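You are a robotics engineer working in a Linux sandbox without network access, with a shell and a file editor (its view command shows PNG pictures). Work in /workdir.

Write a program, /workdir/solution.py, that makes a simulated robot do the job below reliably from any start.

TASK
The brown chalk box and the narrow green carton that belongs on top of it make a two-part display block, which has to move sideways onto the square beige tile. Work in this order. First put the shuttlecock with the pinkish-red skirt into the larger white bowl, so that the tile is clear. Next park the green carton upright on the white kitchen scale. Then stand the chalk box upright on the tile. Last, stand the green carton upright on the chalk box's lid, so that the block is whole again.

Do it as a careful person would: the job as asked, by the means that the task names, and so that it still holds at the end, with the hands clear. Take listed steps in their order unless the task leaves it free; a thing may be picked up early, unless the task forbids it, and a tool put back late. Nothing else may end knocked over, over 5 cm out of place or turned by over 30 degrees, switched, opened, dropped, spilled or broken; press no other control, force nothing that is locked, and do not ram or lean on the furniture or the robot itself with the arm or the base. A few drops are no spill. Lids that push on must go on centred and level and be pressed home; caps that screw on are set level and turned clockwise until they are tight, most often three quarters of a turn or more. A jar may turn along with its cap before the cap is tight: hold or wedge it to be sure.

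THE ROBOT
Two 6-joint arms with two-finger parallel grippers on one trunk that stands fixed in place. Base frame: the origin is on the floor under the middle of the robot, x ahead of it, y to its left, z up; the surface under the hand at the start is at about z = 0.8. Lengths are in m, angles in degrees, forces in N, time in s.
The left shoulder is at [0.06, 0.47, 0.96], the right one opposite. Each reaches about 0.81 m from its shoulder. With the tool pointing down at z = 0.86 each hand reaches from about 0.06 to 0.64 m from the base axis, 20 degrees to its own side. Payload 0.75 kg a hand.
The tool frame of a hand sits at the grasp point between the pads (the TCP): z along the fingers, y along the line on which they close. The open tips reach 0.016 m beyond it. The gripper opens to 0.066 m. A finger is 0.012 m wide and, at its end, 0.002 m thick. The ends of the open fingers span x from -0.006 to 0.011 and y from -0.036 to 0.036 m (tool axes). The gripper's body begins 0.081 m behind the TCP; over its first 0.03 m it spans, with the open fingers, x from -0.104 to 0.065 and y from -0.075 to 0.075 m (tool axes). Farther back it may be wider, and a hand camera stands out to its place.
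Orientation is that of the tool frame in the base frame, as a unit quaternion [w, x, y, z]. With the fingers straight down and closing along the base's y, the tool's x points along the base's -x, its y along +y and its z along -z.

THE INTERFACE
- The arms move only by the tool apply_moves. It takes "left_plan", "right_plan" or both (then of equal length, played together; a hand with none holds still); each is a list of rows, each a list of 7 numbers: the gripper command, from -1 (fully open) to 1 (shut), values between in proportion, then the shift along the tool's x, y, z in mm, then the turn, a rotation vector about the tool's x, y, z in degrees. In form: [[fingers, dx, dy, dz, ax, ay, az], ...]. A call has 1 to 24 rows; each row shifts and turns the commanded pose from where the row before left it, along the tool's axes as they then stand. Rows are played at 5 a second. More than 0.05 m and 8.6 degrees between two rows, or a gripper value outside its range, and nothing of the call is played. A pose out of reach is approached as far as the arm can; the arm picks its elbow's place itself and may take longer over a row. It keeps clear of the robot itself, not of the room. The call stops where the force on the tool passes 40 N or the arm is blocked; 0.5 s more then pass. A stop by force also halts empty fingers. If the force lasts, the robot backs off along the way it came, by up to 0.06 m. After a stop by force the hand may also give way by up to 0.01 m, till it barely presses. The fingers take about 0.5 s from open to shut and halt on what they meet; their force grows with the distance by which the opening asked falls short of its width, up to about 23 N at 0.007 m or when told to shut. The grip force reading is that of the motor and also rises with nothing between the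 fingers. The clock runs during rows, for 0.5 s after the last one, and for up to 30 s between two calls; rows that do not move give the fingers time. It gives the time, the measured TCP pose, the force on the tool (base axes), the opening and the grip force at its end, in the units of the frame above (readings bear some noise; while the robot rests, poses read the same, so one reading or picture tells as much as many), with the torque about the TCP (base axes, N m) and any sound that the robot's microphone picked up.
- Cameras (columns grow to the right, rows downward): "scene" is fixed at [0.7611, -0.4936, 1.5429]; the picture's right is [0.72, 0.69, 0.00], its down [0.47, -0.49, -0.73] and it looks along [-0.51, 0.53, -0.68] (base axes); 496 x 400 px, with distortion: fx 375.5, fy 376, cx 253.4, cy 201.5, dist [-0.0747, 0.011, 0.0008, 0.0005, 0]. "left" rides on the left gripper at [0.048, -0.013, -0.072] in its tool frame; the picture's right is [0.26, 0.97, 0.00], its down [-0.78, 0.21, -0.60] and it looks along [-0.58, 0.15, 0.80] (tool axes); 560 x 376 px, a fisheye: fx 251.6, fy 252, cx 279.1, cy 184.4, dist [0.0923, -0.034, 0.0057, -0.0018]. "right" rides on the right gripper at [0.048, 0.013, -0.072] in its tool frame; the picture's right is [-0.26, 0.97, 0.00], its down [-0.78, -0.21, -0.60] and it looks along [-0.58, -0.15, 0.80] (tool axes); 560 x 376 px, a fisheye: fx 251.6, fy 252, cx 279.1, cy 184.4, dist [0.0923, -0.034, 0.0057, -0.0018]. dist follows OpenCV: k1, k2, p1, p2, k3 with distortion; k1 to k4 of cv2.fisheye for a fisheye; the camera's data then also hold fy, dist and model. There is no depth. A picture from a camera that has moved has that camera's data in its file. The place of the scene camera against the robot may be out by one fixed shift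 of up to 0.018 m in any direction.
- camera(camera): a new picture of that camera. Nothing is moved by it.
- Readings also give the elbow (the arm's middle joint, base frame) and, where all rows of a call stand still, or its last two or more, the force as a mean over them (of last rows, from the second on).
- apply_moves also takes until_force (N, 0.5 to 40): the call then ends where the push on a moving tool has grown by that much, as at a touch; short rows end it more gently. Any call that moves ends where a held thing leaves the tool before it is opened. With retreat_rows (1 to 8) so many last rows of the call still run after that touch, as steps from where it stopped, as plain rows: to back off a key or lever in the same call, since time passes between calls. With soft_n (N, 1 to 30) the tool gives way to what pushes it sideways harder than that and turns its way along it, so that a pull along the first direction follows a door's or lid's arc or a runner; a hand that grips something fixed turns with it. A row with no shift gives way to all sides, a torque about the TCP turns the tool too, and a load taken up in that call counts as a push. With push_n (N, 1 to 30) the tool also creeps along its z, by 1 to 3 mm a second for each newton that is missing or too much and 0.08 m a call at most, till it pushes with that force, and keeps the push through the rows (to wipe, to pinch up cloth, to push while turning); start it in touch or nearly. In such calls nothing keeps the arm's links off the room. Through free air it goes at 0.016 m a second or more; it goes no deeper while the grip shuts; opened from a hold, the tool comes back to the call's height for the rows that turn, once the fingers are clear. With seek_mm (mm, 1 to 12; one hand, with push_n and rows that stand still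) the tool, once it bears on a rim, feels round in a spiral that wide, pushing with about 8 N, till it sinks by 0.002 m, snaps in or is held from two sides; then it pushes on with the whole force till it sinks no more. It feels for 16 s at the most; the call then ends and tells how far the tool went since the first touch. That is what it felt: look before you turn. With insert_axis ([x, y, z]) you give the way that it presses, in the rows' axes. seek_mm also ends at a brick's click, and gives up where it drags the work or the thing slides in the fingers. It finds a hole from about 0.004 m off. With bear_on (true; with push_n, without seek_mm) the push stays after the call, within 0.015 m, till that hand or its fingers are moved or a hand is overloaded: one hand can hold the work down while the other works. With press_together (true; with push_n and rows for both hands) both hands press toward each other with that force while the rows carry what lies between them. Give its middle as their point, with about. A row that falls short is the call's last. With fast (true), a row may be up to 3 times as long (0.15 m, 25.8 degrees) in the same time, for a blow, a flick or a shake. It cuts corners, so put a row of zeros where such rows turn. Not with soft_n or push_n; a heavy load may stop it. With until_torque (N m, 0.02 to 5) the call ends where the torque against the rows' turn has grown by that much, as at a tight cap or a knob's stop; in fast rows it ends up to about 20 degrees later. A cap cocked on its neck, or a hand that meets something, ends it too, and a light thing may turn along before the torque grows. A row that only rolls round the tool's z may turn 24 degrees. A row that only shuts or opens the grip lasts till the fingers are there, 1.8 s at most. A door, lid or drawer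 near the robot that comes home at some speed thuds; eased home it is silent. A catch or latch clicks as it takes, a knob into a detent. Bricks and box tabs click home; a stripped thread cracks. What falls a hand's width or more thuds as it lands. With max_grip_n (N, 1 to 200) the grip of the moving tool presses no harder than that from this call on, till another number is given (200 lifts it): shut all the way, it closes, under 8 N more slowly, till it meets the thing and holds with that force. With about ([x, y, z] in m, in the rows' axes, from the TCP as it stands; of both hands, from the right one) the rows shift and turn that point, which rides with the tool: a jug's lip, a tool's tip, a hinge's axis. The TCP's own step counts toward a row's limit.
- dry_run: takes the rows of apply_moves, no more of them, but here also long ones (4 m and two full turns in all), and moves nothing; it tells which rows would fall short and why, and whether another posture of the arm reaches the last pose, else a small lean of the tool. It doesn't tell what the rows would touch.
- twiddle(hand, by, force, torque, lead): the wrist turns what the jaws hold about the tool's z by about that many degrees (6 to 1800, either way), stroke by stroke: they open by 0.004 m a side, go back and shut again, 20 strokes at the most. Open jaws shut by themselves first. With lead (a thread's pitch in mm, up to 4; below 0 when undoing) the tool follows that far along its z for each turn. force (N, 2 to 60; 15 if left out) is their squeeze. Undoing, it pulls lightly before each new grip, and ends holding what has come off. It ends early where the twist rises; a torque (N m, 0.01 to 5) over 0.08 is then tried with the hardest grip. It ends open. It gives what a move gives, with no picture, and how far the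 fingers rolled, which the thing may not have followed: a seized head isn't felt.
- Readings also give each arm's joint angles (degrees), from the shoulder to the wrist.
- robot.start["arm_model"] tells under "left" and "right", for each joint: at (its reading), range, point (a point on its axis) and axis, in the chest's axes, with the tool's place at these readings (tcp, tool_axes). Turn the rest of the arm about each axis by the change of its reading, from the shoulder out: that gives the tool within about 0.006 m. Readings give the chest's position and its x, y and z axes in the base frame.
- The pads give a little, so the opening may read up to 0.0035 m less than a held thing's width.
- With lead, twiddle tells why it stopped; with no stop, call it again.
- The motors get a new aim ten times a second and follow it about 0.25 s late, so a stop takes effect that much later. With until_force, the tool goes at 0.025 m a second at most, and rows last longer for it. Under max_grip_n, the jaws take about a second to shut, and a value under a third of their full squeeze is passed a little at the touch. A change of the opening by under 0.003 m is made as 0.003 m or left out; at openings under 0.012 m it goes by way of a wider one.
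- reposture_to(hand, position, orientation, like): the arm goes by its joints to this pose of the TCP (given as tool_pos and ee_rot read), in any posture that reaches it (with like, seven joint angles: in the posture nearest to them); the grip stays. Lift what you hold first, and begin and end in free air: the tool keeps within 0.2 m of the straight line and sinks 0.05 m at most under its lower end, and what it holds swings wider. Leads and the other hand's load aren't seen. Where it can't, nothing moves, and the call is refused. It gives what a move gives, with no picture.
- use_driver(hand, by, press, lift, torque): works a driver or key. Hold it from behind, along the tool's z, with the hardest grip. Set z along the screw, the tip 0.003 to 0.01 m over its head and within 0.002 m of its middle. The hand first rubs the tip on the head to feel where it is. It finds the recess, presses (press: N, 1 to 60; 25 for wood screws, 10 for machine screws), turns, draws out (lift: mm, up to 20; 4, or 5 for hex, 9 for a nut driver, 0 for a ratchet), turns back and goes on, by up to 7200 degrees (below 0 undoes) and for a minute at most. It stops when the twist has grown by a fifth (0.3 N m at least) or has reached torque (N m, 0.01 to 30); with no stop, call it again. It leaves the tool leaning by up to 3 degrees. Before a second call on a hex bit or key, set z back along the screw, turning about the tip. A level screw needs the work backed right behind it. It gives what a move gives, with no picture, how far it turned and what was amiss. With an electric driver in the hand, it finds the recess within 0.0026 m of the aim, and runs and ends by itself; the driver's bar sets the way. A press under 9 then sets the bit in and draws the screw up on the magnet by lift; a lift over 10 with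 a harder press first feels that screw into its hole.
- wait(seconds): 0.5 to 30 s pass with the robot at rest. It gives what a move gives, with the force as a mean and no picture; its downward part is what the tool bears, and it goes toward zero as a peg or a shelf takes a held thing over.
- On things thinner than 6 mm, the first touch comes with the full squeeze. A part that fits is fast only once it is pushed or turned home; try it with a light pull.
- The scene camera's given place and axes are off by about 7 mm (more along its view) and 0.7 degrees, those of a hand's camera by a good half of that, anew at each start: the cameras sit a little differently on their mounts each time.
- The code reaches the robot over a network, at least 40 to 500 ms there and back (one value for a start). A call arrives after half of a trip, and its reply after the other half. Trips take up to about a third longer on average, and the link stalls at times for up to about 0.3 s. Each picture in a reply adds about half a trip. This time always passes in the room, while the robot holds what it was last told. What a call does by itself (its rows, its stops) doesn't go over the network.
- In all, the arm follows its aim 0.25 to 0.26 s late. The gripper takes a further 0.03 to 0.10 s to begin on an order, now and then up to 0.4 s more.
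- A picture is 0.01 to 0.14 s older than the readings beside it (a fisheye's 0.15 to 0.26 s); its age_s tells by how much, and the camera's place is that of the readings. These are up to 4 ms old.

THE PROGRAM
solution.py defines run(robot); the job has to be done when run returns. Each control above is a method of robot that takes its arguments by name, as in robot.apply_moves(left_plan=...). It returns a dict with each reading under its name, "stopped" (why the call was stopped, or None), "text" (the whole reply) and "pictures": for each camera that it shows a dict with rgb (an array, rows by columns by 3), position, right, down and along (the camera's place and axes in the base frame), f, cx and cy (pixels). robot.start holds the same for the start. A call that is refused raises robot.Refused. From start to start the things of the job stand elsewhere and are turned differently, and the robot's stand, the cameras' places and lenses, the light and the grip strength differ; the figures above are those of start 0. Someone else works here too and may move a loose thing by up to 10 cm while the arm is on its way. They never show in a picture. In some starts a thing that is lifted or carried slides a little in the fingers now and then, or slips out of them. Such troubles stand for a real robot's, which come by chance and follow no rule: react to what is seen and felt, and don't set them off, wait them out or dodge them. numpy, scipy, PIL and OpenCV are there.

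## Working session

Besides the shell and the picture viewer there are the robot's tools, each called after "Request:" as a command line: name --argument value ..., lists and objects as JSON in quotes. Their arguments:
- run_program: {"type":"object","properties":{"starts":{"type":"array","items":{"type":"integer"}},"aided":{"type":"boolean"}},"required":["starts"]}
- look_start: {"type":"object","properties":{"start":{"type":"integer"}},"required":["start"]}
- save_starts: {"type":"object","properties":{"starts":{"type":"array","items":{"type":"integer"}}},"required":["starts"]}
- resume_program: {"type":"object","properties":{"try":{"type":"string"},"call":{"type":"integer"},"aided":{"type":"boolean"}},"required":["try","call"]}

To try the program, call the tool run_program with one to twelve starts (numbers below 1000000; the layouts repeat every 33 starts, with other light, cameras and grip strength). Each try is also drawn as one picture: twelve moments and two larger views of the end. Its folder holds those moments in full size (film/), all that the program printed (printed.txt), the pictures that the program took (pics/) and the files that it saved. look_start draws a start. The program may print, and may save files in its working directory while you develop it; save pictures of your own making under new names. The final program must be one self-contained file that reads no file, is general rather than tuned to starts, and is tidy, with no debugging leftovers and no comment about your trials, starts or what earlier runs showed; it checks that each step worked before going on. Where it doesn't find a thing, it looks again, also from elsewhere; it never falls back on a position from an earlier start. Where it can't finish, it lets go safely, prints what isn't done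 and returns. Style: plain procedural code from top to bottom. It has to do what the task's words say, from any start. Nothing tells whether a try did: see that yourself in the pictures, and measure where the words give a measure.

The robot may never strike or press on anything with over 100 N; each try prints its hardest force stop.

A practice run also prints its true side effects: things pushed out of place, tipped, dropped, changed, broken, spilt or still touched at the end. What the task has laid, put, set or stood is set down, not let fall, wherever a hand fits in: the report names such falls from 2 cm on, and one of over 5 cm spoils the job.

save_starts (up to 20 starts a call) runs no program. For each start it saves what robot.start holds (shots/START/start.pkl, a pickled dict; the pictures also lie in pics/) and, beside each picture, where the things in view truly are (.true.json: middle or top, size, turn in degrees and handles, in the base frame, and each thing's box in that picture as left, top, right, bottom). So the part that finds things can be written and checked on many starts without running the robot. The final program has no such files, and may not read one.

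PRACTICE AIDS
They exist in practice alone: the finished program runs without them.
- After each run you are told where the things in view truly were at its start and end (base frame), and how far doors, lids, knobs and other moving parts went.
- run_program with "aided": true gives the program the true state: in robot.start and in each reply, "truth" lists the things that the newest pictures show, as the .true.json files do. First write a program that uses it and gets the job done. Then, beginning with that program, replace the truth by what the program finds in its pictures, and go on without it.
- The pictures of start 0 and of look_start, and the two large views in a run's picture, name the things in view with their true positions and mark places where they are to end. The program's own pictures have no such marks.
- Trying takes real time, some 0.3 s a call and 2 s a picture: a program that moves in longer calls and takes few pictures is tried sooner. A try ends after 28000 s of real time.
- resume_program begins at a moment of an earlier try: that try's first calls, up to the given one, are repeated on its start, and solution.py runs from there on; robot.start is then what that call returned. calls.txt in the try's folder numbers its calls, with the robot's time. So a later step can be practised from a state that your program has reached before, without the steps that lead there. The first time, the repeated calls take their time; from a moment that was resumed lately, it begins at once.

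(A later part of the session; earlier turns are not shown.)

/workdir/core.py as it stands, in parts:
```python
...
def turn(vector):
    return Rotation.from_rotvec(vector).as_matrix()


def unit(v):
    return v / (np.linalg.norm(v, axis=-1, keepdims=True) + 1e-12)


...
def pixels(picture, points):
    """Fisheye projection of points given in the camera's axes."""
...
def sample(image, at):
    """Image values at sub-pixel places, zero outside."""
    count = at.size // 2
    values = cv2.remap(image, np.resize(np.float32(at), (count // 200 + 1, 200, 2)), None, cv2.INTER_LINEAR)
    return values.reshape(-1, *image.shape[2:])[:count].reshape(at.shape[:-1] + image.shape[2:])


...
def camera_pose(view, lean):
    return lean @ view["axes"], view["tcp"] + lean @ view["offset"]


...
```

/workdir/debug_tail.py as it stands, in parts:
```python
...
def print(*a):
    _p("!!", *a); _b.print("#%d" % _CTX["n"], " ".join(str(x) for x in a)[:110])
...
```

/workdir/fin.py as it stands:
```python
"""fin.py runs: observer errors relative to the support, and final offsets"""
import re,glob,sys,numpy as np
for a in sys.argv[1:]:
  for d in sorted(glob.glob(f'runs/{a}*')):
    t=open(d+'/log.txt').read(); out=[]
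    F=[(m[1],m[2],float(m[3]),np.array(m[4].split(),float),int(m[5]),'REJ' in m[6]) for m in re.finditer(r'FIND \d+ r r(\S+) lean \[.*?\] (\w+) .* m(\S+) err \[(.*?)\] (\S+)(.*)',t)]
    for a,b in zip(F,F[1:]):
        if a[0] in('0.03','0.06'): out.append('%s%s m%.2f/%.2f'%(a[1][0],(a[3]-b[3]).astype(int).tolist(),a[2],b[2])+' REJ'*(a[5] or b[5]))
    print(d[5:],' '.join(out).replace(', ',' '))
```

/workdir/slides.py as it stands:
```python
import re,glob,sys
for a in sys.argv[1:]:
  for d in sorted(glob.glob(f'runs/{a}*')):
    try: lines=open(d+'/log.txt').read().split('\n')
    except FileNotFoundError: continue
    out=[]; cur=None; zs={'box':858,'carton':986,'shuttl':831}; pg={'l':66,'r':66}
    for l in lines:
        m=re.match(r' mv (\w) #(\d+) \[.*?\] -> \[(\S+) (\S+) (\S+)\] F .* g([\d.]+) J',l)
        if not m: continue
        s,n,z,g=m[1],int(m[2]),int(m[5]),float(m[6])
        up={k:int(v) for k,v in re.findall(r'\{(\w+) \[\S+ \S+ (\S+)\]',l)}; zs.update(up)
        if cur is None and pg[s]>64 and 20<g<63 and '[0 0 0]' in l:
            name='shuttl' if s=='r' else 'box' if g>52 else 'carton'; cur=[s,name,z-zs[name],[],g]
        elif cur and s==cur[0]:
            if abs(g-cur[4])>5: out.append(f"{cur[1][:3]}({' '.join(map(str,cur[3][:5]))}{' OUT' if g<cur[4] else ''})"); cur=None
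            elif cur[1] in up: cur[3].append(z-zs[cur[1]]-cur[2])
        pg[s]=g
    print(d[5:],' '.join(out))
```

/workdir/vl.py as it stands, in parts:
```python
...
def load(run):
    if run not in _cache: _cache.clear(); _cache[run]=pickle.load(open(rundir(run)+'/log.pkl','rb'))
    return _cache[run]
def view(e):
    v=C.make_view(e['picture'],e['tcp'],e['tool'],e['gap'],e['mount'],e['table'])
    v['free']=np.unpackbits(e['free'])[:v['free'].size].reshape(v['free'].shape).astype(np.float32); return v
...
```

View /workdir/runs/014_start47/film.png

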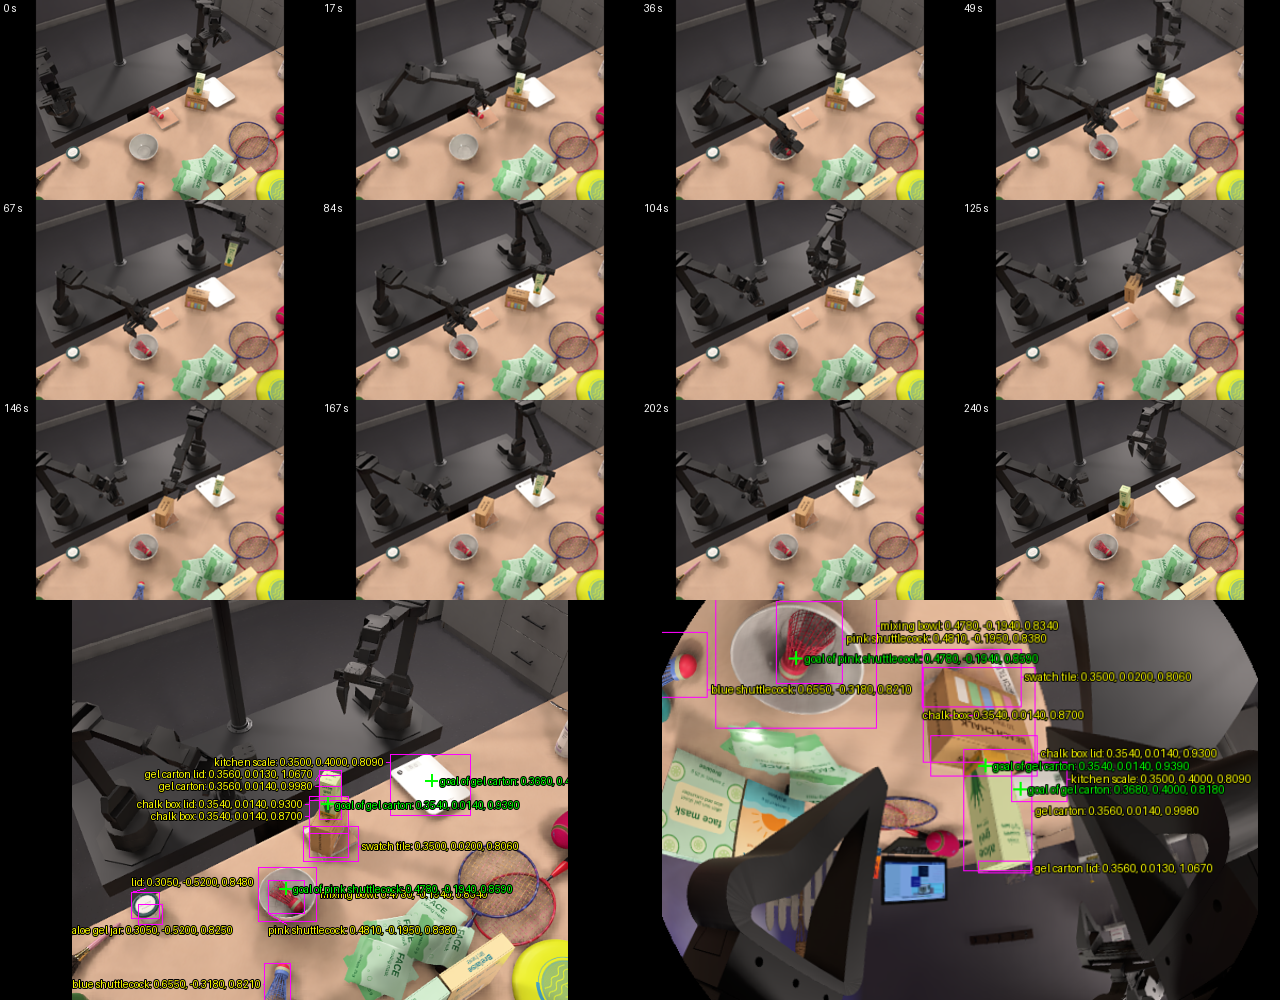

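Request:
run_program --starts '[50,51,52,66,67,68,69,70,71,72,73,74]' --aided true

```text
start 50: the program ran to its end; ended at 220 s after 157 calls; force stops 0; side effects: none; picture: runs/015_start50/film.png
truly, at the start (base frame, m): pink shuttlecock middle [0.261, -0.062, 0.831], turned -84.0 degrees; mixing bowl middle [0.29, -0.239, 0.834], turned 20.0 degrees; gel carton middle [0.323, 0.094, 0.986], turned -180.0 degrees; kitchen scale pan top [0.318, 0.35, 0.818], turned -90.0 degrees; chalk box middle [0.323, 0.094, 0.858], turned -180.0 degrees; swatch tile middle [0.3, -0.03, 0.806], turned -90.0 degrees; chalk box lid middle [0.323, 0.095, 0.918], turned to -0.0 degrees (shut 0.0, open 170.0); gel carton lid middle [0.323, 0.095, 1.055], turned to -0.0 degrees (shut 0.0, open 170.0); kitchen scale tare button middle [0.214, 0.295, 0.819], slid to -0.0 (shut 0.0, open 0.002); kitchen scale middle [0.3, 0.35, 0.809], turned -90.0 degrees
truly, at the end (base frame, m): pink shuttlecock middle [0.292, -0.237, 0.838], turned -126.0 degrees; mixing bowl middle [0.29, -0.239, 0.834], turned 20.0 degrees; gel carton middle [0.306, -0.04, 0.998], turned -151.0 degrees; kitchen scale pan top [0.318, 0.35, 0.818], turned -90.0 degrees; chalk box middle [0.304, -0.036, 0.87], turned 118.0 degrees; swatch tile middle [0.3, -0.03, 0.806], turned -90.0 degrees; chalk box lid middle [0.304, -0.035, 0.93], turned to -0.0 degrees (shut 0.0, open 170.0); gel carton lid middle [0.306, -0.04, 1.067], turned to -0.0 degrees (shut 0.0, open 170.0); kitchen scale tare button middle [0.214, 0.295, 0.819], slid to -0.0 (shut 0.0, open 0.002); lid middle [0.255, -0.57, 0.848], turned -90.0 degrees; kitchen scale middle [0.3, 0.35, 0.809], turned -90.0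 degrees; blue shuttlecock middle [0.605, -0.368, 0.821], turned 25.0 degrees
truly, parts that move: chalk box lid turns from 0 (shut) to 170 (open) degrees: -0 at the start, -0 to -0 on the way, -0 at the end; gel carton lid turns from 0 (shut) to 170 (open) degrees: -0 at the start, -0 to -0 on the way, -0 at the end; kitchen scale tare button slides from 0 (shut) to 2 (open) mm: -0 at the start, -0 to -0 on the way, -0 at the end; gel carton tuck flap turns from 0 (shut) to 80 (open) degrees: 0.1 at the start, 0.1 to 1.1 on the way, 1.1 at the end; after sun lotion pump bottle pump slides from 0 (shut) to 13 (open) mm: -0 at the start, -0 to -0 on the way, -0 at the end
#157 Done.

start 51: the program ran to its end; ended at 202 s after 150 calls; force stops 0; side effects: none; picture: runs/015_start51/film.png
truly, at the start (base frame, m): pink shuttlecock middle [0.261, -0.062, 0.831], turned -84.0 degrees; mixing bowl middle [0.287, -0.319, 0.834], turned -153.0 degrees; gel carton middle [0.36, 0.143, 0.986], turned -137.0 degrees; kitchen scale pan top [0.318, 0.35, 0.818], turned -90.0 degrees; chalk box middle [0.36, 0.143, 0.858], turned -137.0 degrees; swatch tile middle [0.3, -0.03, 0.806], turned -90.0 degrees; chalk box lid middle [0.36, 0.143, 0.918], turned to -0.0 degrees (shut 0.0, open 170.0); gel carton lid middle [0.36, 0.143, 1.055], turned to -0.0 degrees (shut 0.0, open 170.0); kitchen scale middle [0.3, 0.35, 0.809], turned -90.0 degrees; kitchen scale tare button middle [0.214, 0.295, 0.819], slid to -0.0 (shut 0.0, open 0.002)
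truly, at the end (base frame, m): pink shuttlecock middle [0.289, -0.313, 0.838], turned -125.0 degrees; mixing bowl middle [0.287, -0.319, 0.834], turned -153.0 degrees; gel carton middle [0.304, -0.035, 0.998], turned -155.0 degrees; kitchen scale pan top [0.318, 0.35, 0.818], turned -90.0 degrees; chalk box middle [0.301, -0.037, 0.87], turned -66.0 degrees; swatch tile middle [0.3, -0.03, 0.806], turned -90.0 degrees; chalk box lid middle [0.3, -0.037, 0.93], turned to -0.0 degrees (shut 0.0, open 170.0); gel carton lid middle [0.304, -0.035, 1.067], turned to -0.0 degrees (shut 0.0, open 170.0); kitchen scale tare button middle [0.214, 0.295, 0.819], slid to -0.0 (shut 0.0, open 0.002); kitchen scale middle [0.3, 0.35, 0.809], turned -90.0 degrees; lid middle [0.255, -0.57, 0.848], turned -90.0 degrees; aloe gel jar middle [0.255, -0.57, 0.825], turned -90.0 degrees; blue shuttlecock middle [0.605, -0.368, 0.821], turned 25.0 degrees
truly, parts that move: chalk box lid turns from 0 (shut) to 170 (open) degrees: -0 at the start, -0 to -0 on the way, -0 at the end; gel carton lid turns from 0 (shut) to 170 (open) degrees: -0 at the start, -0 to -0 on the way, -0 at the end; kitchen scale tare button slides from 0 (shut) to 2 (open) mm: -0 at the start, -0 to -0 on the way, -0 at the end
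#150 Done.

start 52: the program ran to its end; ended at 208 s after 153 calls; force stops 0; side effects: none; picture: runs/015_start52/film.png
truly, at the start (base frame, m): pink shuttlecock middle [0.261, -0.062, 0.831], turned -84.0 degrees; mixing bowl middle [0.332, -0.216, 0.834], turned -75.0 degrees; gel carton middle [0.386, 0.136, 0.986], turned -35.0 degrees; kitchen scale pan top [0.318, 0.35, 0.818], turned -90.0 degrees; chalk box middle [0.386, 0.136, 0.858], turned -35.0 degrees; swatch tile middle [0.3, -0.03, 0.806], turned -90.0 degrees; chalk box lid middle [0.386, 0.136, 0.918], turned to -0.0 degrees (shut 0.0, open 170.0); gel carton lid middle [0.386, 0.136, 1.055], turned to -0.0 degrees (shut 0.0, open 170.0); kitchen scale middle [0.3, 0.35, 0.809], turned -90.0 degrees; kitchen scale tare button middle [0.214, 0.295, 0.819], slid to -0.0 (shut 0.0, open 0.002)
truly, at the end (base frame, m): pink shuttlecock middle [0.336, -0.214, 0.838], turned -114.0 degrees; mixing bowl middle [0.332, -0.216, 0.834], turned -75.0 degrees; gel carton middle [0.307, -0.029, 0.998], turned -63.0 degrees; kitchen scale pan top [0.318, 0.35, 0.818], turned -90.0 degrees; chalk box middle [0.303, -0.035, 0.87], turned -65.0 degrees; swatch tile middle [0.3, -0.03, 0.806], turned -90.0 degrees; chalk box lid middle [0.302, -0.036, 0.93], turned to -0.0 degrees (shut 0.0, open 170.0); gel carton lid middle [0.307, -0.029, 1.067], turned to -0.0 degrees (shut 0.0, open 170.0); kitchen scale tare button middle [0.214, 0.295, 0.819], slid to -0.0 (shut 0.0, open 0.002); lid middle [0.255, -0.57, 0.848], turned -90.0 degrees; kitchen scale middle [0.3, 0.35, 0.809], turned -90.0 degrees; aloe gel jar middle [0.255, -0.57, 0.825], turned -90.0 degrees;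 blue shuttlecock middle [0.604, -0.368, 0.821], turned 25.0 degrees
truly, parts that move: chalk box lid turns from 0 (shut) to 170 (open) degrees: -0 at the start, -0 to -0 on the way, -0 at the end; gel carton lid turns from 0 (shut) to 170 (open) degrees: -0 at the start, -0 to -0 on the way, -0 at the end; kitchen scale tare button slides from 0 (shut) to 2 (open) mm: -0 at the start, -0 to -0 on the way, -0 at the end
#153 Done.

start 66: the program ran to its end; ended at 199 s after 155 calls; force stops 0; side effects: none; picture: runs/015_start66/film.png
truly, at the start (base frame, m): pink shuttlecock middle [0.311, -0.112, 0.831], turned -84.0 degrees; mixing bowl middle [0.335, -0.283, 0.834], turned 71.0 degrees; gel carton middle [0.33, 0.121, 0.986], turned -145.0 degrees; kitchen scale pan top [0.368, 0.3, 0.818], turned -90.0 degrees; chalk box middle [0.33, 0.121, 0.858], turned -145.0 degrees; swatch tile middle [0.35, -0.08, 0.806], turned -90.0 degrees; chalk box lid middle [0.33, 0.121, 0.918], turned to -0.0 degrees (shut 0.0, open 170.0); gel carton lid middle [0.33, 0.121, 1.055], turned to -0.0 degrees (shut 0.0, open 170.0); kitchen scale tare button middle [0.264, 0.245, 0.819], slid to -0.0 (shut 0.0, open 0.002); kitchen scale middle [0.35, 0.3, 0.809], turned -90.0 degrees
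truly, at the end (base frame, m): pink shuttlecock middle [0.34, -0.281, 0.838], turned -100.0 degrees; mixing bowl middle [0.335, -0.283, 0.834], turned 71.0 degrees; gel carton middle [0.352, -0.082, 0.998], turned -155.0 degrees; kitchen scale pan top [0.368, 0.3, 0.818], turned -90.0 degrees; chalk box middle [0.348, -0.082, 0.87], turned 117.0 degrees; swatch tile middle [0.35, -0.08, 0.806], turned -90.0 degrees; chalk box lid middle [0.349, -0.082, 0.93], turned to -0.0 degrees (shut 0.0, open 170.0); gel carton lid middle [0.351, -0.082, 1.067], turned to -0.0 degrees (shut 0.0, open 170.0); kitchen scale tare button middle [0.264, 0.245, 0.819], slid to -0.0 (shut 0.0, open 0.002); kitchen scale middle [0.35, 0.3, 0.809], turned -90.0 degrees; lid middle [0.305, -0.62, 0.848], turned -90.0 degrees; aloe gel jar middle [0.305, -0.62, 0.825], turned -90.0 degrees; blue shuttlecock middle [0.654, -0.418, 0.821], turned 25.0 degrees
truly, parts that move: chalk box lid turns from 0 (shut) to 170 (open) degrees: -0 at the start, -0 to -0 on the way, -0 at the end; gel carton lid turns from 0 (shut) to 170 (open) degrees: -0 at the start, -0 to -0 on the way, -0 at the end; kitchen scale tare button slides from 0 (shut) to 2 (open) mm: -0 at the start, -0 to -0 on the way, -0 at the end; after sun lotion pump bottle pump slides from 0 (shut) to 13 (open) mm: -0 at the start, -0 to -0 on the way, -0 at the end
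#155 Done.

start 67: the program ran to its end; ended at 249 s after 170 calls; force stops 0; side effects: none; picture: runs/015_start67/film.png
truly, at the start (base frame, m): pink shuttlecock middle [0.311, -0.112, 0.831], turned -84.0 degrees; mixing bowl middle [0.326, -0.369, 0.834], turned -43.0 degrees; gel carton middle [0.424, 0.099, 0.986], turned -10.0 degrees; kitchen scale pan top [0.368, 0.3, 0.818], turned -90.0 degrees; chalk box middle [0.424, 0.099, 0.858], turned -10.0 degrees; swatch tile middle [0.35, -0.08, 0.806], turned -90.0 degrees; chalk box lid middle [0.424, 0.099, 0.918], turned to -0.0 degrees (shut 0.0, open 170.0); gel carton lid middle [0.424, 0.098, 1.055], turned to -0.0 degrees (shut 0.0, open 170.0); kitchen scale tare button middle [0.264, 0.245, 0.819], slid to -0.0 (shut 0.0, open 0.002); kitchen scale middle [0.35, 0.3, 0.809], turned -90.0 degrees
truly, at the end (base frame, m): pink shuttlecock middle [0.331, -0.367, 0.838], turned -100.0 degrees; mixing bowl middle [0.326, -0.369, 0.834], turned -43.0 degrees; gel carton middle [0.348, -0.093, 0.998], turned -70.0 degrees; kitchen scale pan top [0.368, 0.3, 0.818], turned -90.0 degrees; chalk box middle [0.344, -0.093, 0.87], turned -63.0 degrees; swatch tile middle [0.35, -0.08, 0.806], turned -90.0 degrees; chalk box lid middle [0.344, -0.094, 0.93], turned to -0.0 degrees (shut 0.0, open 170.0); gel carton lid middle [0.348, -0.094, 1.067], turned to -0.0 degrees (shut 0.0, open 170.0); kitchen scale tare button middle [0.264, 0.245, 0.819], slid to -0.0 (shut 0.0, open 0.002); kitchen scale middle [0.35, 0.3, 0.809], turned -90.0 degrees; lid middle [0.305, -0.62, 0.848], turned -90.0 degrees; blue shuttlecock middle [0.655, -0.418, 0.821], turned 25.0 degrees
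truly, parts that move: chalk box lid turns from 0 (shut) to 170 (open) degrees: -0 at the start, -0 to -0 on the way, -0 at the end; gel carton lid turns from 0 (shut) to 170 (open) degrees: -0 at the start, -0 to -0 on the way, -0 at the end; kitchen scale tare button slides from 0 (shut) to 2 (open) mm: -0 at the start, -0 to -0 on the way, -0 at the end
#170 Done.

start 68: the program ran to its end; ended at 245 s after 155 calls; force stops 0; side effects: none; picture: runs/015_start68/film.png
truly, at the start (base frame, m): pink shuttlecock middle [0.311, -0.012, 0.831], turned -84.0 degrees; mixing bowl middle [0.379, -0.172, 0.834], turned 154.0 degrees; gel carton middle [0.473, 0.232, 0.986], turned -20.0 degrees; kitchen scale pan top [0.368, 0.4, 0.818], turned -90.0 degrees; chalk box middle [0.473, 0.232, 0.858], turned -20.0 degrees; swatch tile middle [0.35, 0.02, 0.806], turned -90.0 degrees; chalk box lid middle [0.473, 0.232, 0.918], turned to -0.0 degrees (shut 0.0, open 170.0); gel carton lid middle [0.473, 0.232, 1.055], turned to -0.0 degrees (shut 0.0, open 170.0); lid middle [0.305, -0.52, 0.848], turned -90.0 degrees; kitchen scale tare button middle [0.264, 0.345, 0.819], slid to -0.0 (shut 0.0, open 0.002); aloe gel jar middle [0.305, -0.52, 0.825], turned -90.0 degrees; water mist bottle trigger middle [0.48, -0.719, 0.98], turned to -0.0 degrees (shut 0.0, open 20.0); kitchen scale middle [0.35, 0.4, 0.809], turned -90.0 degrees; makeup brush middle [0.32, -0.68, 0.816], turned -70.0 degrees; water mist bottle middle [0.48, -0.75, 0.912], turned -90.0 degrees
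truly, at the end (base frame, m): pink shuttlecock middle [0.383, -0.17, 0.838], turned -110.0 degrees; mixing bowl middle [0.379, -0.172, 0.834], turned 154.0 degrees; gel carton middle [0.352, 0.017, 0.998], turned -58.0 degrees; kitchen scale pan top [0.368, 0.4, 0.818], turned -90.0 degrees; chalk box middle [0.352, 0.014, 0.87], turned -57.0 degrees; swatch tile middle [0.35, 0.02, 0.806], turned -90.0 degrees; chalk box lid middle [0.352, 0.013, 0.93], turned to -0.0 degrees (shut 0.0, open 170.0); gel carton lid middle [0.351, 0.016, 1.067], turned to -0.0 degrees (shut 0.0, open 170.0); kitchen scale tare button middle [0.264, 0.345, 0.819], slid to -0.0 (shut 0.0, open 0.002); lid middle [0.305, -0.52, 0.848], turned -90.0 degrees; blue shuttlecock middle [0.655, -0.318, 0.821], turned 25.0 degrees; aloe gel jar middle [0.305, -0.52, 0.825], turned -90.0 degrees; kitchen scale middle [0.35, 0.4, 0.809], turned -90.0 degrees
truly, parts that move: chalk box lid turns from 0 (shut) to 170 (open) degrees: -0 at the start, -0 to -0 on the way, -0 at the end; gel carton lid turns from 0 (shut) to 170 (open) degrees: -0 at the start, -0 to -0 on the way, -0 at the end; kitchen scale tare button slides from 0 (shut) to 2 (open) mm: -0 at the start, -0 to -0 on the way, -0 at the end; water mist bottle trigger turns from 0 (shut) to 20 (open) degrees: -0 at the start, -0 to -0 on the way, -0 at the end
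#155 Done.

start 69: the program ran to its end; ended at 209 s after 153 calls; force stops 0; side effects: none; picture: runs/015_start69/film.png
truly, at the start (base frame, m): pink shuttlecock middle [0.311, -0.062, 0.831], turned -84.0 degrees; mixing bowl middle [0.363, -0.219, 0.834], turned -7.0 degrees; gel carton middle [0.327, 0.165, 0.986], turned -12.0 degrees; kitchen scale pan top [0.368, 0.35, 0.818], turned -90.0 degrees; chalk box middle [0.327, 0.165, 0.858], turned -12.0 degrees; swatch tile middle [0.35, -0.03, 0.806], turned -90.0 degrees; chalk box lid middle [0.327, 0.165, 0.918], turned to -0.0 degrees (shut 0.0, open 170.0); gel carton lid middle [0.327, 0.165, 1.055], turned to -0.0 degrees (shut 0.0, open 170.0); kitchen scale tare button middle [0.264, 0.295, 0.819], slid to -0.0 (shut 0.0, open 0.002); kitchen scale middle [0.35, 0.35, 0.809], turned -90.0 degrees
truly, at the end (base frame, m): pink shuttlecock middle [0.366, -0.216, 0.838], turned -109.0 degrees; mixing bowl middle [0.363, -0.219, 0.834], turned -7.0 degrees; gel carton middle [0.355, -0.031, 0.998], turned -62.0 degrees; kitchen scale pan top [0.368, 0.35, 0.818], turned -90.0 degrees; chalk box middle [0.352, -0.036, 0.87], turned -62.0 degrees; swatch tile middle [0.35, -0.03, 0.806], turned -90.0 degrees; chalk box lid middle [0.351, -0.036, 0.93], turned to -0.0 degrees (shut 0.0, open 170.0); gel carton lid middle [0.355, -0.031, 1.067], turned to -0.0 degrees (shut 0.0, open 170.0); kitchen scale tare button middle [0.264, 0.295, 0.819], slid to -0.0 (shut 0.0, open 0.002); kitchen scale middle [0.35, 0.35, 0.809], turned -90.0 degrees; blue shuttlecock middle [0.655, -0.368, 0.821], turned 25.0 degrees
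truly, parts that move: chalk box lid turns from 0 (shut) to 170 (open) degrees: -0 at the start, -0 to -0 on the way, -0 at the end; gel carton lid turns from 0 (shut) to 170 (open) degrees: -0 at the start, -0 to -0 on the way, -0 at the end; kitchen scale tare button slides from 0 (shut) to 2 (open) mm: -0 at the start, -0 to -0 on the way, -0 at the end
#153 Done.

start 70: the program ran to its end; ended at 204 s after 160 calls; force stops 0; side effects: none; picture: runs/015_start70/film.png
truly, at the start (base frame, m): pink shuttlecock middle [0.311, -0.062, 0.831], turned -84.0 degrees; mixing bowl middle [0.341, -0.275, 0.834], turned 89.0 degrees; gel carton middle [0.361, 0.113, 0.986], turned -168.0 degrees; kitchen scale pan top [0.368, 0.35, 0.818], turned -90.0 degrees; chalk box middle [0.361, 0.113, 0.858], turned -168.0 degrees; swatch tile middle [0.35, -0.03, 0.806], turned -90.0 degrees; chalk box lid middle [0.361, 0.113, 0.918], turned to -0.0 degrees (shut 0.0, open 170.0); gel carton lid middle [0.361, 0.113, 1.055], turned to -0.0 degrees (shut 0.0, open 170.0); kitchen scale tare button middle [0.264, 0.295, 0.819], slid to -0.0 (shut 0.0, open 0.002); kitchen scale middle [0.35, 0.35, 0.809], turned -90.0 degrees
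truly, at the end (base frame, m): pink shuttlecock middle [0.352, -0.269, 0.838], turned -39.0 degrees; mixing bowl middle [0.341, -0.275, 0.834], turned 89.0 degrees; gel carton middle [0.359, -0.035, 0.998], turned -148.0 degrees; kitchen scale pan top [0.368, 0.35, 0.818], turned -90.0 degrees; chalk box middle [0.352, -0.038, 0.87], turned 118.0 degrees; swatch tile middle [0.35, -0.03, 0.806], turned -90.0 degrees; chalk box lid middle [0.353, -0.038, 0.93], turned to -0.0 degrees (shut 0.0, open 170.0); gel carton lid middle [0.359, -0.034, 1.067], turned to -0.0 degrees (shut 0.0, open 170.0); kitchen scale tare button middle [0.264, 0.295, 0.819], slid to -0.0 (shut 0.0, open 0.002); kitchen scale middle [0.35, 0.35, 0.809], turned -90.0 degrees; lid middle [0.305, -0.57, 0.848], turned -90.0 degrees; aloe gel jar middle [0.305, -0.57, 0.825], turned -90.0 degrees; blue shuttlecock middle [0.655, -0.368, 0.821], turned 25.0 degrees
truly, parts that move: chalk box lid turns from 0 (shut) to 170 (open) degrees: -0 at the start, -0 to -0 on the way, -0 at the end; gel carton lid turns from 0 (shut) to 170 (open) degrees: -0 at the start, -0 to -0 on the way, -0 at the end; kitchen scale tare button slides from 0 (shut) to 2 (open) mm: -0 at the start, -0 to -0 on the way, -0 at the end; gel carton tuck flap turns from 0 (shut) to 80 (open) degrees: 0.1 at the start, 0.1 to 1.1 on the way, 1.1 at the end
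#160 Done.

start 71: the program ran to its end; ended at 228 s after 157 calls; force stops 0; side effects: none; picture: runs/015_start71/film.png
truly, at the start (base frame, m): pink shuttlecock middle [0.361, -0.012, 0.831], turned -84.0 degrees; mixing bowl middle [0.464, -0.2, 0.834], turned -87.0 degrees; gel carton middle [0.381, 0.195, 0.986], turned 42.0 degrees; kitchen scale pan top [0.418, 0.4, 0.818], turned -90.0 degrees; chalk box middle [0.381, 0.195, 0.858], turned 42.0 degrees; swatch tile middle [0.4, 0.02, 0.806], turned -90.0 degrees; chalk box lid middle [0.381, 0.195, 0.918], turned to -0.0 degrees (shut 0.0, open 170.0); gel carton lid middle [0.381, 0.195, 1.055], turned to -0.0 degrees (shut 0.0, open 170.0); lid middle [0.355, -0.52, 0.848], turned -90.0 degrees; aloe gel jar middle [0.355, -0.52, 0.825], turned -90.0 degrees; kitchen scale tare button middle [0.314, 0.345, 0.819], slid to -0.0 (shut 0.0, open 0.002); kitchen scale middle [0.4, 0.4, 0.809], turned -90.0 degrees; makeup brush middle [0.37, -0.68, 0.816], turned -70.0 degrees
truly, at the end (base frame, m): pink shuttlecock middle [0.466, -0.203, 0.838], turned -115.0 degrees; mixing bowl middle [0.464, -0.2, 0.834], turned -87.0 degrees; gel carton middle [0.401, 0.014, 0.998], turned 33.0 degrees; kitchen scale pan top [0.418, 0.4, 0.818], turned -90.0 degrees; chalk box middle [0.401, 0.015, 0.87], turned -55.0 degrees; swatch tile middle [0.4, 0.02, 0.806], turned -90.0 degrees; chalk box lid middle [0.401, 0.015, 0.93], turned to -0.0 degrees (shut 0.0, open 170.0); gel carton lid middle [0.401, 0.013, 1.067], turned to -0.0 degrees (shut 0.0, open 170.0); kitchen scale tare button middle [0.314, 0.345, 0.819], slid to -0.0 (shut 0.0, open 0.002); lid middle [0.355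, -0.52, 0.848], turned -90.0 degrees; kitchen scale middle [0.4, 0.4, 0.809], turned -90.0 degrees; blue shuttlecock middle [0.705, -0.318, 0.821], turned 25.0 degrees; aloe gel jar middle [0.355, -0.52, 0.825], turned -90.0 degrees
truly, parts that move: chalk box lid turns from 0 (shut) to 170 (open) degrees: -0 at the start, -0 to -0 on the way, -0 at the end; gel carton lid turns from 0 (shut) to 170 (open) degrees: -0 at the start, -0 to -0 on the way, -0 at the end; kitchen scale tare button slides from 0 (shut) to 2 (open) mm: -0 at the start, -0 to -0 on the way, -0 at the end
#157 Done.

start 72: the program ran to its end; ended at 246 s after 152 calls; force stops 0; side effects: none; picture: runs/015_start72/film.png
truly, at the start (base frame, m): pink shuttlecock middle [0.311, -0.012, 0.831], turned -84.0 degrees; mixing bowl middle [0.442, -0.197, 0.834], turned -4.0 degrees; gel carton middle [0.453, 0.16, 0.986], turned -94.0 degrees; kitchen scale pan top [0.368, 0.4, 0.818], turned -90.0 degrees; chalk box middle [0.453, 0.16, 0.858], turned -94.0 degrees; swatch tile middle [0.35, 0.02, 0.806], turned -90.0 degrees; chalk box lid middle [0.453, 0.16, 0.918], turned to -0.0 degrees (shut 0.0, open 170.0); gel carton lid middle [0.453, 0.16, 1.055], turned to -0.0 degrees (shut 0.0, open 170.0); kitchen scale tare button middle [0.264, 0.345, 0.819], slid to -0.0 (shut 0.0, open 0.002); kitchen scale middle [0.35, 0.4, 0.809], turned -90.0 degrees
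truly, at the end (base frame, m): pink shuttlecock middle [0.447, -0.194, 0.838], turned -130.0 degrees; mixing bowl middle [0.442, -0.197, 0.834], turned -4.0 degrees; gel carton middle [0.354, 0.015, 0.998], turned -147.0 degrees; kitchen scale pan top [0.368, 0.4, 0.818], turned -90.0 degrees; chalk box middle [0.352, 0.013, 0.87], turned -57.0 degrees; swatch tile middle [0.35, 0.02, 0.806], turned -90.0 degrees; chalk box lid middle [0.351, 0.012, 0.93], turned to -0.0 degrees (shut 0.0, open 170.0); gel carton lid middle [0.353, 0.016, 1.067], turned to -0.0 degrees (shut 0.0, open 170.0); kitchen scale tare button middle [0.264, 0.345, 0.819], slid to -0.0 (shut 0.0, open 0.002); lid middle [0.305, -0.52, 0.848], turned -90.0 degrees; aloe gel jar middle [0.305, -0.52, 0.825], turned -90.0 degrees; blue shuttlecock middle [0.654, -0.318, 0.821], turned 25.0 degrees; kitchen scale middle [0.35, 0.4, 0.809], turned -90.0 degrees
truly, parts that move: chalk box lid turns from 0 (shut) to 170 (open) degrees: -0 at the start, -0 to -0 on the way, -0 at the end; gel carton lid turns from 0 (shut) to 170 (open) degrees: -0 at the start, -0 to -0 on the way, -0 at the end; kitchen scale tare button slides from 0 (shut) to 2 (open) mm: -0 at the start, -0 to -0 on the way, -0 at the end
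#152 Done.

start 73: the program ran to its end; ended at 257 s after 154 calls; force stops 0; side effects: none; picture: runs/015_start73/film.png
truly, at the start (base frame, m): pink shuttlecock middle [0.311, -0.062, 0.831], turned -84.0 degrees; mixing bowl middle [0.41, -0.227, 0.834], turned -51.0 degrees; gel carton middle [0.406, 0.117, 0.986], turned 151.0 degrees; kitchen scale pan top [0.368, 0.35, 0.818], turned -90.0 degrees; chalk box middle [0.406, 0.117, 0.858], turned 151.0 degrees; swatch tile middle [0.35, -0.03, 0.806], turned -90.0 degrees; chalk box lid middle [0.406, 0.117, 0.918], turned to -0.0 degrees (shut 0.0, open 170.0); gel carton lid middle [0.406, 0.117, 1.055], turned to -0.0 degrees (shut 0.0, open 170.0); kitchen scale tare button middle [0.264, 0.295, 0.819], slid to -0.0 (shut 0.0, open 0.002); kitchen scale middle [0.35, 0.35, 0.809], turned -90.0 degrees
truly, at the end (base frame, m): pink shuttlecock middle [0.417, -0.226, 0.838], turned -92.0 degrees; mixing bowl middle [0.41, -0.227, 0.834], turned -51.0 degrees; gel carton middle [0.358, -0.032, 0.998], turned 124.0 degrees; kitchen scale pan top [0.368, 0.35, 0.818], turned -90.0 degrees; chalk box middle [0.352, -0.033, 0.87], turned 121.0 degrees; swatch tile middle [0.35, -0.03, 0.806], turned -90.0 degrees; chalk box lid middle [0.352, -0.032, 0.93], turned to -0.0 degrees (shut 0.0, open 170.0); gel carton lid middle [0.358, -0.031, 1.067], turned to -0.0 degrees (shut 0.0, open 170.0); kitchen scale tare button middle [0.264, 0.295, 0.819], slid to -0.0 (shut 0.0, open 0.002); lid middle [0.305, -0.57, 0.848], turned -90.0 degrees; kitchen scale middle [0.35, 0.35, 0.809], turned -90.0 degrees; aloe gel jar middle [0.305, -0.57, 0.825], turned -90.0 degrees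; blue shuttlecock middle [0.654, -0.368, 0.821], turned 25.0 degrees
truly, parts that move: chalk box lid turns from 0 (shut) to 170 (open) degrees: -0 at the start, -0 to -0 on the way, -0 at the end; gel carton lid turns from 0 (shut) to 170 (open) degrees: -0 at the start, -0 to -0 on the way, -0 at the end; kitchen scale tare button slides from 0 (shut) to 2 (open) mm: -0 at the start, -0 to -0 on the way, -0 at the end
#154 Done.

start 74: the program ran to its end; ended at 254 s after 157 calls; force stops 0; side effects: none; picture: runs/015_start74/film.png
truly, at the start (base frame, m): pink shuttlecock middle [0.311, -0.012, 0.831], turned -84.0 degrees; mixing bowl middle [0.366, -0.265, 0.834], turned 121.0 degrees; gel carton middle [0.472, 0.223, 0.986], turned 117.0 degrees; kitchen scale pan top [0.368, 0.4, 0.818], turned -90.0 degrees; chalk box middle [0.472, 0.223, 0.858], turned 117.0 degrees; swatch tile middle [0.35, 0.02, 0.806], turned -90.0 degrees; chalk box lid middle [0.472, 0.223, 0.918], turned to -0.0 degrees (shut 0.0, open 170.0); gel carton lid middle [0.472, 0.223, 1.055], turned to -0.0 degrees (shut 0.0, open 170.0); lid middle [0.305, -0.52, 0.848], turned -90.0 degrees; kitchen scale tare button middle [0.264, 0.345, 0.819], slid to -0.0 (shut 0.0, open 0.002); kitchen scale middle [0.35, 0.4, 0.809], turned -90.0 degrees; aloe gel jar middle [0.305, -0.52, 0.825], turned -90.0 degrees; water mist bottle trigger middle [0.48, -0.719, 0.98], turned to -0.0 degrees (shut 0.0, open 20.0); makeup brush middle [0.32, -0.68, 0.816], turned -70.0 degrees; water mist bottle middle [0.48, -0.75, 0.912], turned -90.0 degrees
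truly, at the end (base frame, m): pink shuttlecock middle [0.37, -0.265, 0.838], turned -105.0 degrees; mixing bowl middle [0.366, -0.265, 0.834], turned 121.0 degrees; gel carton middle [0.345, 0.013, 0.998], turned 116.0 degrees; kitchen scale pan top [0.368, 0.4, 0.818], turned -90.0 degrees; chalk box middle [0.35, 0.013, 0.87], turned 120.0 degrees; swatch tile middle [0.35, 0.02, 0.806], turned -90.0 degrees; chalk box lid middle [0.35, 0.013, 0.93], turned to -0.0 degrees (shut 0.0, open 170.0); gel carton lid middle [0.345, 0.013, 1.067], turned to -0.0 degrees (shut 0.0, open 170.0); kitchen scale tare button middle [0.264, 0.345, 0.819], slid to -0.0 (shut 0.0, open 0.002); lid middle [0.305, -0.52, 0.848], turned -90.0 degrees; blue shuttlecock middle [0.655, -0.318, 0.821], turned 25.0 degrees; aloe gel jar middle [0.305, -0.52, 0.825], turned -90.0 degrees; kitchen scale middle [0.35, 0.4, 0.809], turned -90.0 degrees
truly, parts that move: chalk box lid turns from 0 (shut) to 170 (open) degrees: -0 at the start, -0 to -0 on the way, -0 at the end; gel carton lid turns from 0 (shut) to 170 (open) degrees: -0 at the start, -0 to -0 on the way, -0 at the end; kitchen scale tare button slides from 0 (shut) to 2 (open) mm: -0 at the start, -0 to -0 on the way, -0 at the end; water mist bottle trigger turns from 0 (shut) to 20 (open) degrees: -0 at the start, -0 to -0 on the way, -0 at the end
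#157 Done.
```

```bash
cd /workdir; python3 slides.py 015; python3 st.py 014 015 2>&1 | tail -30; grep -c REJECTED runs/015*/log.txt runs/014*/log.txt | grep -v ":0"; python3 fin.py 015 | cut -c1-220
```

```text
015_start50 shu(1 1 0 0 0) car(-1 -1 -1 -1 -1) box(-1 -1 0 -1 0) car(1 1 0 0 0)
015_start51 shu(-1 0 0 -1 -2) car(25 25 25 33 37) box(-1 0 -1 -3 -4) car(1 1 -5 -5 -5)
015_start52 shu(1 0 0 0 -1) car(-1 -1 -1 -4 -4) box(0 0 1 0 0) car(3 3 5 7 6)
015_start66 shu(0 0 -1 0 0) car(0 -1 0 2 3) box(-1 -1 -1 10 11) car(0 0 -1 -4 -3)
015_start67 shu(-1 -1 -1 -1 0) car(0 -1 7 6 5) box(0 -1 -1 2 2) car(-1 0 -2 -10 -11)
015_start68 shu(0 -1 -1 -1 -2) car(0 0 -1 -3 -3) box(-1 -1 0 -1 0) car(1 1 0 2 2)
015_start69 shu(-1 -1 0 -1 -2) car(0 0 0 6 6) box(-1 -1 -1 3 3) car(4 4 5 0 0)
015_start70 shu(0 0 0 1 1) car(-1 -1 -1 -1 -1) box(-1 -1 -1 4 4) car(1 2 3 -1 -1)
015_start71 shu(-2 -1 -1 -1 -2) car(0 0 0 1 1) box(-1 -1 -1 6 7) car(3 2 4 3 4)
015_start72 shu(0 -1 0 -1 -2) car(-1 0 -1 1 0) box(0 0 0 -1 0) car(2 3 2 2 2)
015_start73 shu(1 0 0 0 1) car(-1 -1 0 -4 -4) box(1 0 1 -1 -1) car(1 1 6 5 5)
015_start74 shu(0 0 -1 0 1) car(-1 -2 -1 0 -1) box(0 -1 0 -2 -2) car(2 2 2 0 0)
bowl 77 true m [0.73, 1.2, 1.3] false [] least 0.85
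     015_start70:6 r0.12 r   bowl err [ 5 -1 -1] -0 lean [2.3 1.7] e0.94 f0.43 sh0.07 m0.73
     015_start70:8 r0.12 r   bowl err [ 5 -3 -1] 0 lean [1.1 1.7] e0.95 f0.41 sh0.09 m0.85
     015_start71:5 r0.12 r   bowl err [-2  4  0] -0 lean [4.3 4.6] e0.79 f0.92 sh0.10 m0.84
box 169 true m [0.77, 0.97, 1.2] false [np.float64(0.82)] least 0.7
     014_start47:8 r0.24 l    box err [ 28 -21  -3] -5 lean [-3.3 -1.9] e0.54 f0.31 sh1.00 m0.77
     015_start67:20 r0.12 l    box err [ 5 13 -1] 2 lean [ 1.3 -4.1] e0.77 f0.05 sh0.70 m0.79
     014_start2:9 r0.24 l    box err [53 15 -3] 7 lean [ 1.8 -3.8] e0.62 f0.67 sh1.00 m0.82
box* 39 true m [1.0, 1.05, 1.14] false [] least 0.7
carton 150 true m [1.05, 1.2, 1.26] false [np.float64(0.14)] least 0.75
carton* 37 true m [1.03, 1.07, 1.15] false [] least 0.75
scale 73 true m [0.96, 1.14, 1.22] false [] least 0.7
shuttlecock 61 true m [1.01, 1.04, 1.08] false [] least 0.75
tile 63 true m [1.03, 1.18, 1.29] false [] least 0.97
     015_start69:16 r0.12 r   tile err [ 2  0 -4] 1 lean [ 3.2 -3.2] e0.92 f0.27 sh1.00 m1.03
runs/015_start70/log.txt:2
runs/015_start71/log.txt:1
runs/014_start47/log.txt:1
015_start50 b[-2 1 8] m1.17/1.31 b[-1 0 4] m1.17/1.31 c[2 0 -1] m1.24/1.21 c[-2 2 1] m1.19/1.17
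015_start51 b[-4 2 5] m1.16/1.29 b[0 1 4] m1.20/1.30 c[-5 -7 1] m1.09/1.25 c[-2 -3 3] m1.20/1.24
015_start52 b[-5 -1 6] m1.17/1.30 b[0 -1 3] m1.19/1.29 c[-1 -3 3] m1.10/1.20 c[-4 -6 6] m1.07/1.19
015_start66 b[3 1 6] m1.12/1.29 b[4 3 3] m1.11/1.28 c[-2 -9 2] m1.21/1.22 c[-1 -7 4] m1.22/1.20
015_start67 b[10 7 3] m1.00/1.30 b[7 11 -2] m1.03/1.31 b[6 8 -3] m1.05/1.29 c[13 -2 3] m1.05/1.14 c[1 -4 6] m1.16/1.14 c[1 -5 6] m1.12/1.12
015_start68 b[2 2 4] m1.19/1.32 b[1 0 3] m1.18/1.31 c[7 -5 0] m1.18/1.21 c[0 -5 3] m1.08/1.22
015_start69 b[-2 1 3] m1.16/1.29 b[0 2 1] m1.17/1.24 c[4 -4 2] m1.16/1.18 c[1 -6 5] m1.11/1.17
015_start70 b[-13 -8 8] m1.10/1.29 b[-2 0 5] m1.13/1.30 b[-1 1 4] m1.14/1.30 c[-7 -4 3] m1.06/1.24 c[-2 -2 4] m1.19/1.24
015_start71 b[-2 2 7] m1.15/1.27 b[2 2 4] m1.16/1.27 c[5 -4 4] m1.08/1.22 c[3 -1 3] m1.19/1.21
015_start72 b[-1 1 6] m1.11/1.30 b[2 0 3] m1.17/1.31 c[-1 -5 2] m1.20/1.23 c[-1 -3 5] m1.15/1.22
015_start73 b[-5 -2 7] m1.19/1.32 b[1 1 2] m1.17/1.30 c[-7 -5 2] m1.21/1.24 c[-3 -1 3] m1.20/1.21
015_start74 b[3 2 4] m1.11/1.30 b[1 1 5] m1.09/1.30 c[10 -1 2] m1.12/1.23 c[7 -2 3] m1.15/1.16
```

```bash
cd /workdir && cat vl.py | head -50; grep -h "FIND.* r r0.03 .*carton" runs/015_start5[012]/log.txt runs/015_start6[6789]/log.txt | cut -c1-150; python3 - <<'EOF'
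import pickle
s=pickle.load(open('shots/0/start.pkl','rb'))
for j in s['arm_model']['left']['joints'] if isinstance(s['arm_model']['left'],dict) and 'joints' in s['arm_model']['left'] else [s['arm_model']['left']]: print(j)
EOF
```

```text
"""vl.py cols scale run:idx,idx ... : draw logged fits (env RE=1: replay with the present code; BOX=x0,y0,x1,y1 crops)"""
from dbg import *
import sys, os, glob, core as C
def rundir(run): return glob.glob(f'/workdir/runs/*{run}')[0] if '_' in run else sorted(glob.glob(f'/workdir/runs/*_start{run}'))[-1]
_cache={}
def load(run):
    if run not in _cache: _cache.clear(); _cache[run]=pickle.load(open(rundir(run)+'/log.pkl','rb'))
    return _cache[run]
def view(e):
    v=C.make_view(e['picture'],e['tcp'],e['tool'],e['gap'],e['mount'],e['table'])
    v['free']=np.unpackbits(e['free'])[:v['free'].size].reshape(v['free'].shape).astype(np.float32); return v
def replay(e,v=None): return C.search(C.aspect(v or view(e),e['name']),e['lean'],e['slack'],e['guess'],e['radius'])
def line(e,p):
    n=e['name']; s='%s %6s'%(e['side'][0],n[:6])
    try:
        b,y=base(e['T'],n); y+=13*(n=='shuttlecock'); s+=' err %s %.0f'%(((p['p']-b)*1e3).round().astype(int),wrap(yaw(p['R'])-y,C.SHAPES[n]['period']))
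    except KeyError: s+=' at %s'%(p['p']*1e3).round()
    return s+' lean %s e%.2f f%.2f sh%.2f m%.2f'%(rv(p['lean'])[:2],p['edges'],p['fill'],p['shown'],p['match'])
if __name__=='__main__':
    ims=[]; cols=int(sys.argv[1]); k=float(sys.argv[2])
    for spec in sys.argv[3:]:
        run,idx=spec.split(':'); L=load(run)
        for i in idx.split(','):
            e=L[int(i)]; v=view(e); im=canvas(v,k); p=replay(e,v) if os.environ.get('RE') else e['pose']
            print(run,i,line(e,p)); draw(im,v,p['lean'],e['name'],p,k)
            if os.environ.get('BOX'):
                x0,y0,x1,y1=[int(int(a)*k) for a in os.environ['BOX'].split(',')]; im=im[y0:y1,x0:x1].copy()
            cv2.putText(im,f'{run[-7:]}:{i}',(5,im.shape[0]-8),0,0.5,(0,255,255),1); ims.append(im)
    cv2.imwrite('v/a.png',tile(ims,cols))
FIND 33 r r0.03 lean [-0.9 -1.2] carton [299 -36 968] 28/2 e0.87 f0.72 sh1.00 m1.19 err [-1 0 0] -1 
FIND 33 r r0.03 lean [ 0.1 -0.8] carton [302 -32 975] 26/1 e0.88 f0.66 sh1.00 m1.20 err [-4 1 4] 1 
FIND 33 r r0.03 lean [-0.8 -0.1] carton [300 -33 977] 104/2 e0.75 f0.75 sh1.00 m1.07 err [-7 0 9] -13 
FIND 32 r r0.03 lean [ 1.1 -1.7] carton [351 -80 969] -155/4 e0.90 f0.69 sh1.00 m1.22 err [3 -5 0] -0 
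FIND 38 r r0.03 lean [-3.8  0.1] carton [351 -92 976] 101/1 e0.84 f0.94 sh1.00 m1.16 err [24 0 8] -9 
FIND 40 r r0.03 lean [-3.6 -0.4] carton [366 -92 975] 100/3 e0.80 f0.93 sh1.00 m1.12 err [25 -1 9] -10 
FIND 33 r r0.03 lean [-0.5 -1.7] carton [353 19 973] 101/2 e0.78 f0.89 sh1.00 m1.08 err [8 -1 4] -21 
FIND 33 r r0.03 lean [ 2.  -1.7] carton [344 -42 961] 108/1 e0.79 f0.83 sh1.00 m1.11 err [-2 -8 -5] -11 
{'at': [49.91, 6.17, 0.0, 71.46, -0.09, 102.85, 49.88], 'range': [[-175.0, 175.0], [-104.0, 70.0], [0.0, 0.0], [2.0, 178.0], [-175.0, 175.0], [-105.0, 126.0], [-175.0, 175.0]], 'point': [[0.06, 0.47, -0.048], [0.06, 0.47, 0.0], [0.06, 0.47, 0.0], [0.1189, 0.4, 0.2919], [0.2447, 0.2506, 0.3347], [0.3076, 0.1759, 0.3561], [0.3072, 0.1766, 0.2514]], 'axis': [[0.0, 0.0, -1.0], [0.765, 0.644, 0.0], [0.0, 0.0, 0.0], [0.765, 0.644, 0.0], [-0.6291, 0.7472, -0.2142], [0.7648, 0.6443, 0.0016], [0.0042, -0.0074, 1.0]], 'slides': [False, False, False, False, False, False, False], 'tcp': [0.3069, 0.1773, 0.1564], 'tool_axes': [[-1.0, -0.0006, 0.0034], [-0.0006, 1.0, 0.0074], [-0.0034, 0.0074, -1.0]]}
```

```bash
cd /workdir && python3 - <<'EOF'
import pickle, numpy as np, cv2, glob
import core as C
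from vl import load, view
ims=[]
for d in sorted(glob.glob('runs/015*'))+sorted(glob.glob('runs/014*')):
    L=pickle.load(open(d+'/log.pkl','rb'))
    es=[e for e in L if e['name']=='carton' and e['ok']]
    for e in (es[0],es[-1]):
        v=view(e); p=e['pose']; axes,eye=C.camera_pose(v,p['lean'])
        # unwarp the visible faces
        for k in range(4):
            R=p['R']@C.turn(C.UP*np.pi/2*k); hw,hd=(0.023,0.02) if k%2==0 else (0.02,0.023)
            n=R[:,0]; c=p['p']+n*hw+0.068*C.UP
            if C.unit(eye-c)@n<0.55: continue
            u,z=np.meshgrid(np.linspace(-hd,hd,50),np.linspace(0.137,0,160))
            P=p['p']+n*hw+u[...,None]*R[:,1]+z[...,None]*R[:,2]
            im=C.sample(e['picture']['rgb'],C.pixels(e['picture'],(P-eye)@axes))
            ims.append(np.pad(im,((2,2),(2,2),(0,0))))
print(len(ims))
ims=ims[:40]
while len(ims)%20: ims.append(0*ims[0])
out=np.vstack([np.hstack(ims[i:i+20]) for i in range(0,len(ims),20)])
cv2.imwrite('v/a.png',out[...,::-1])
EOF
```

```text
36
```

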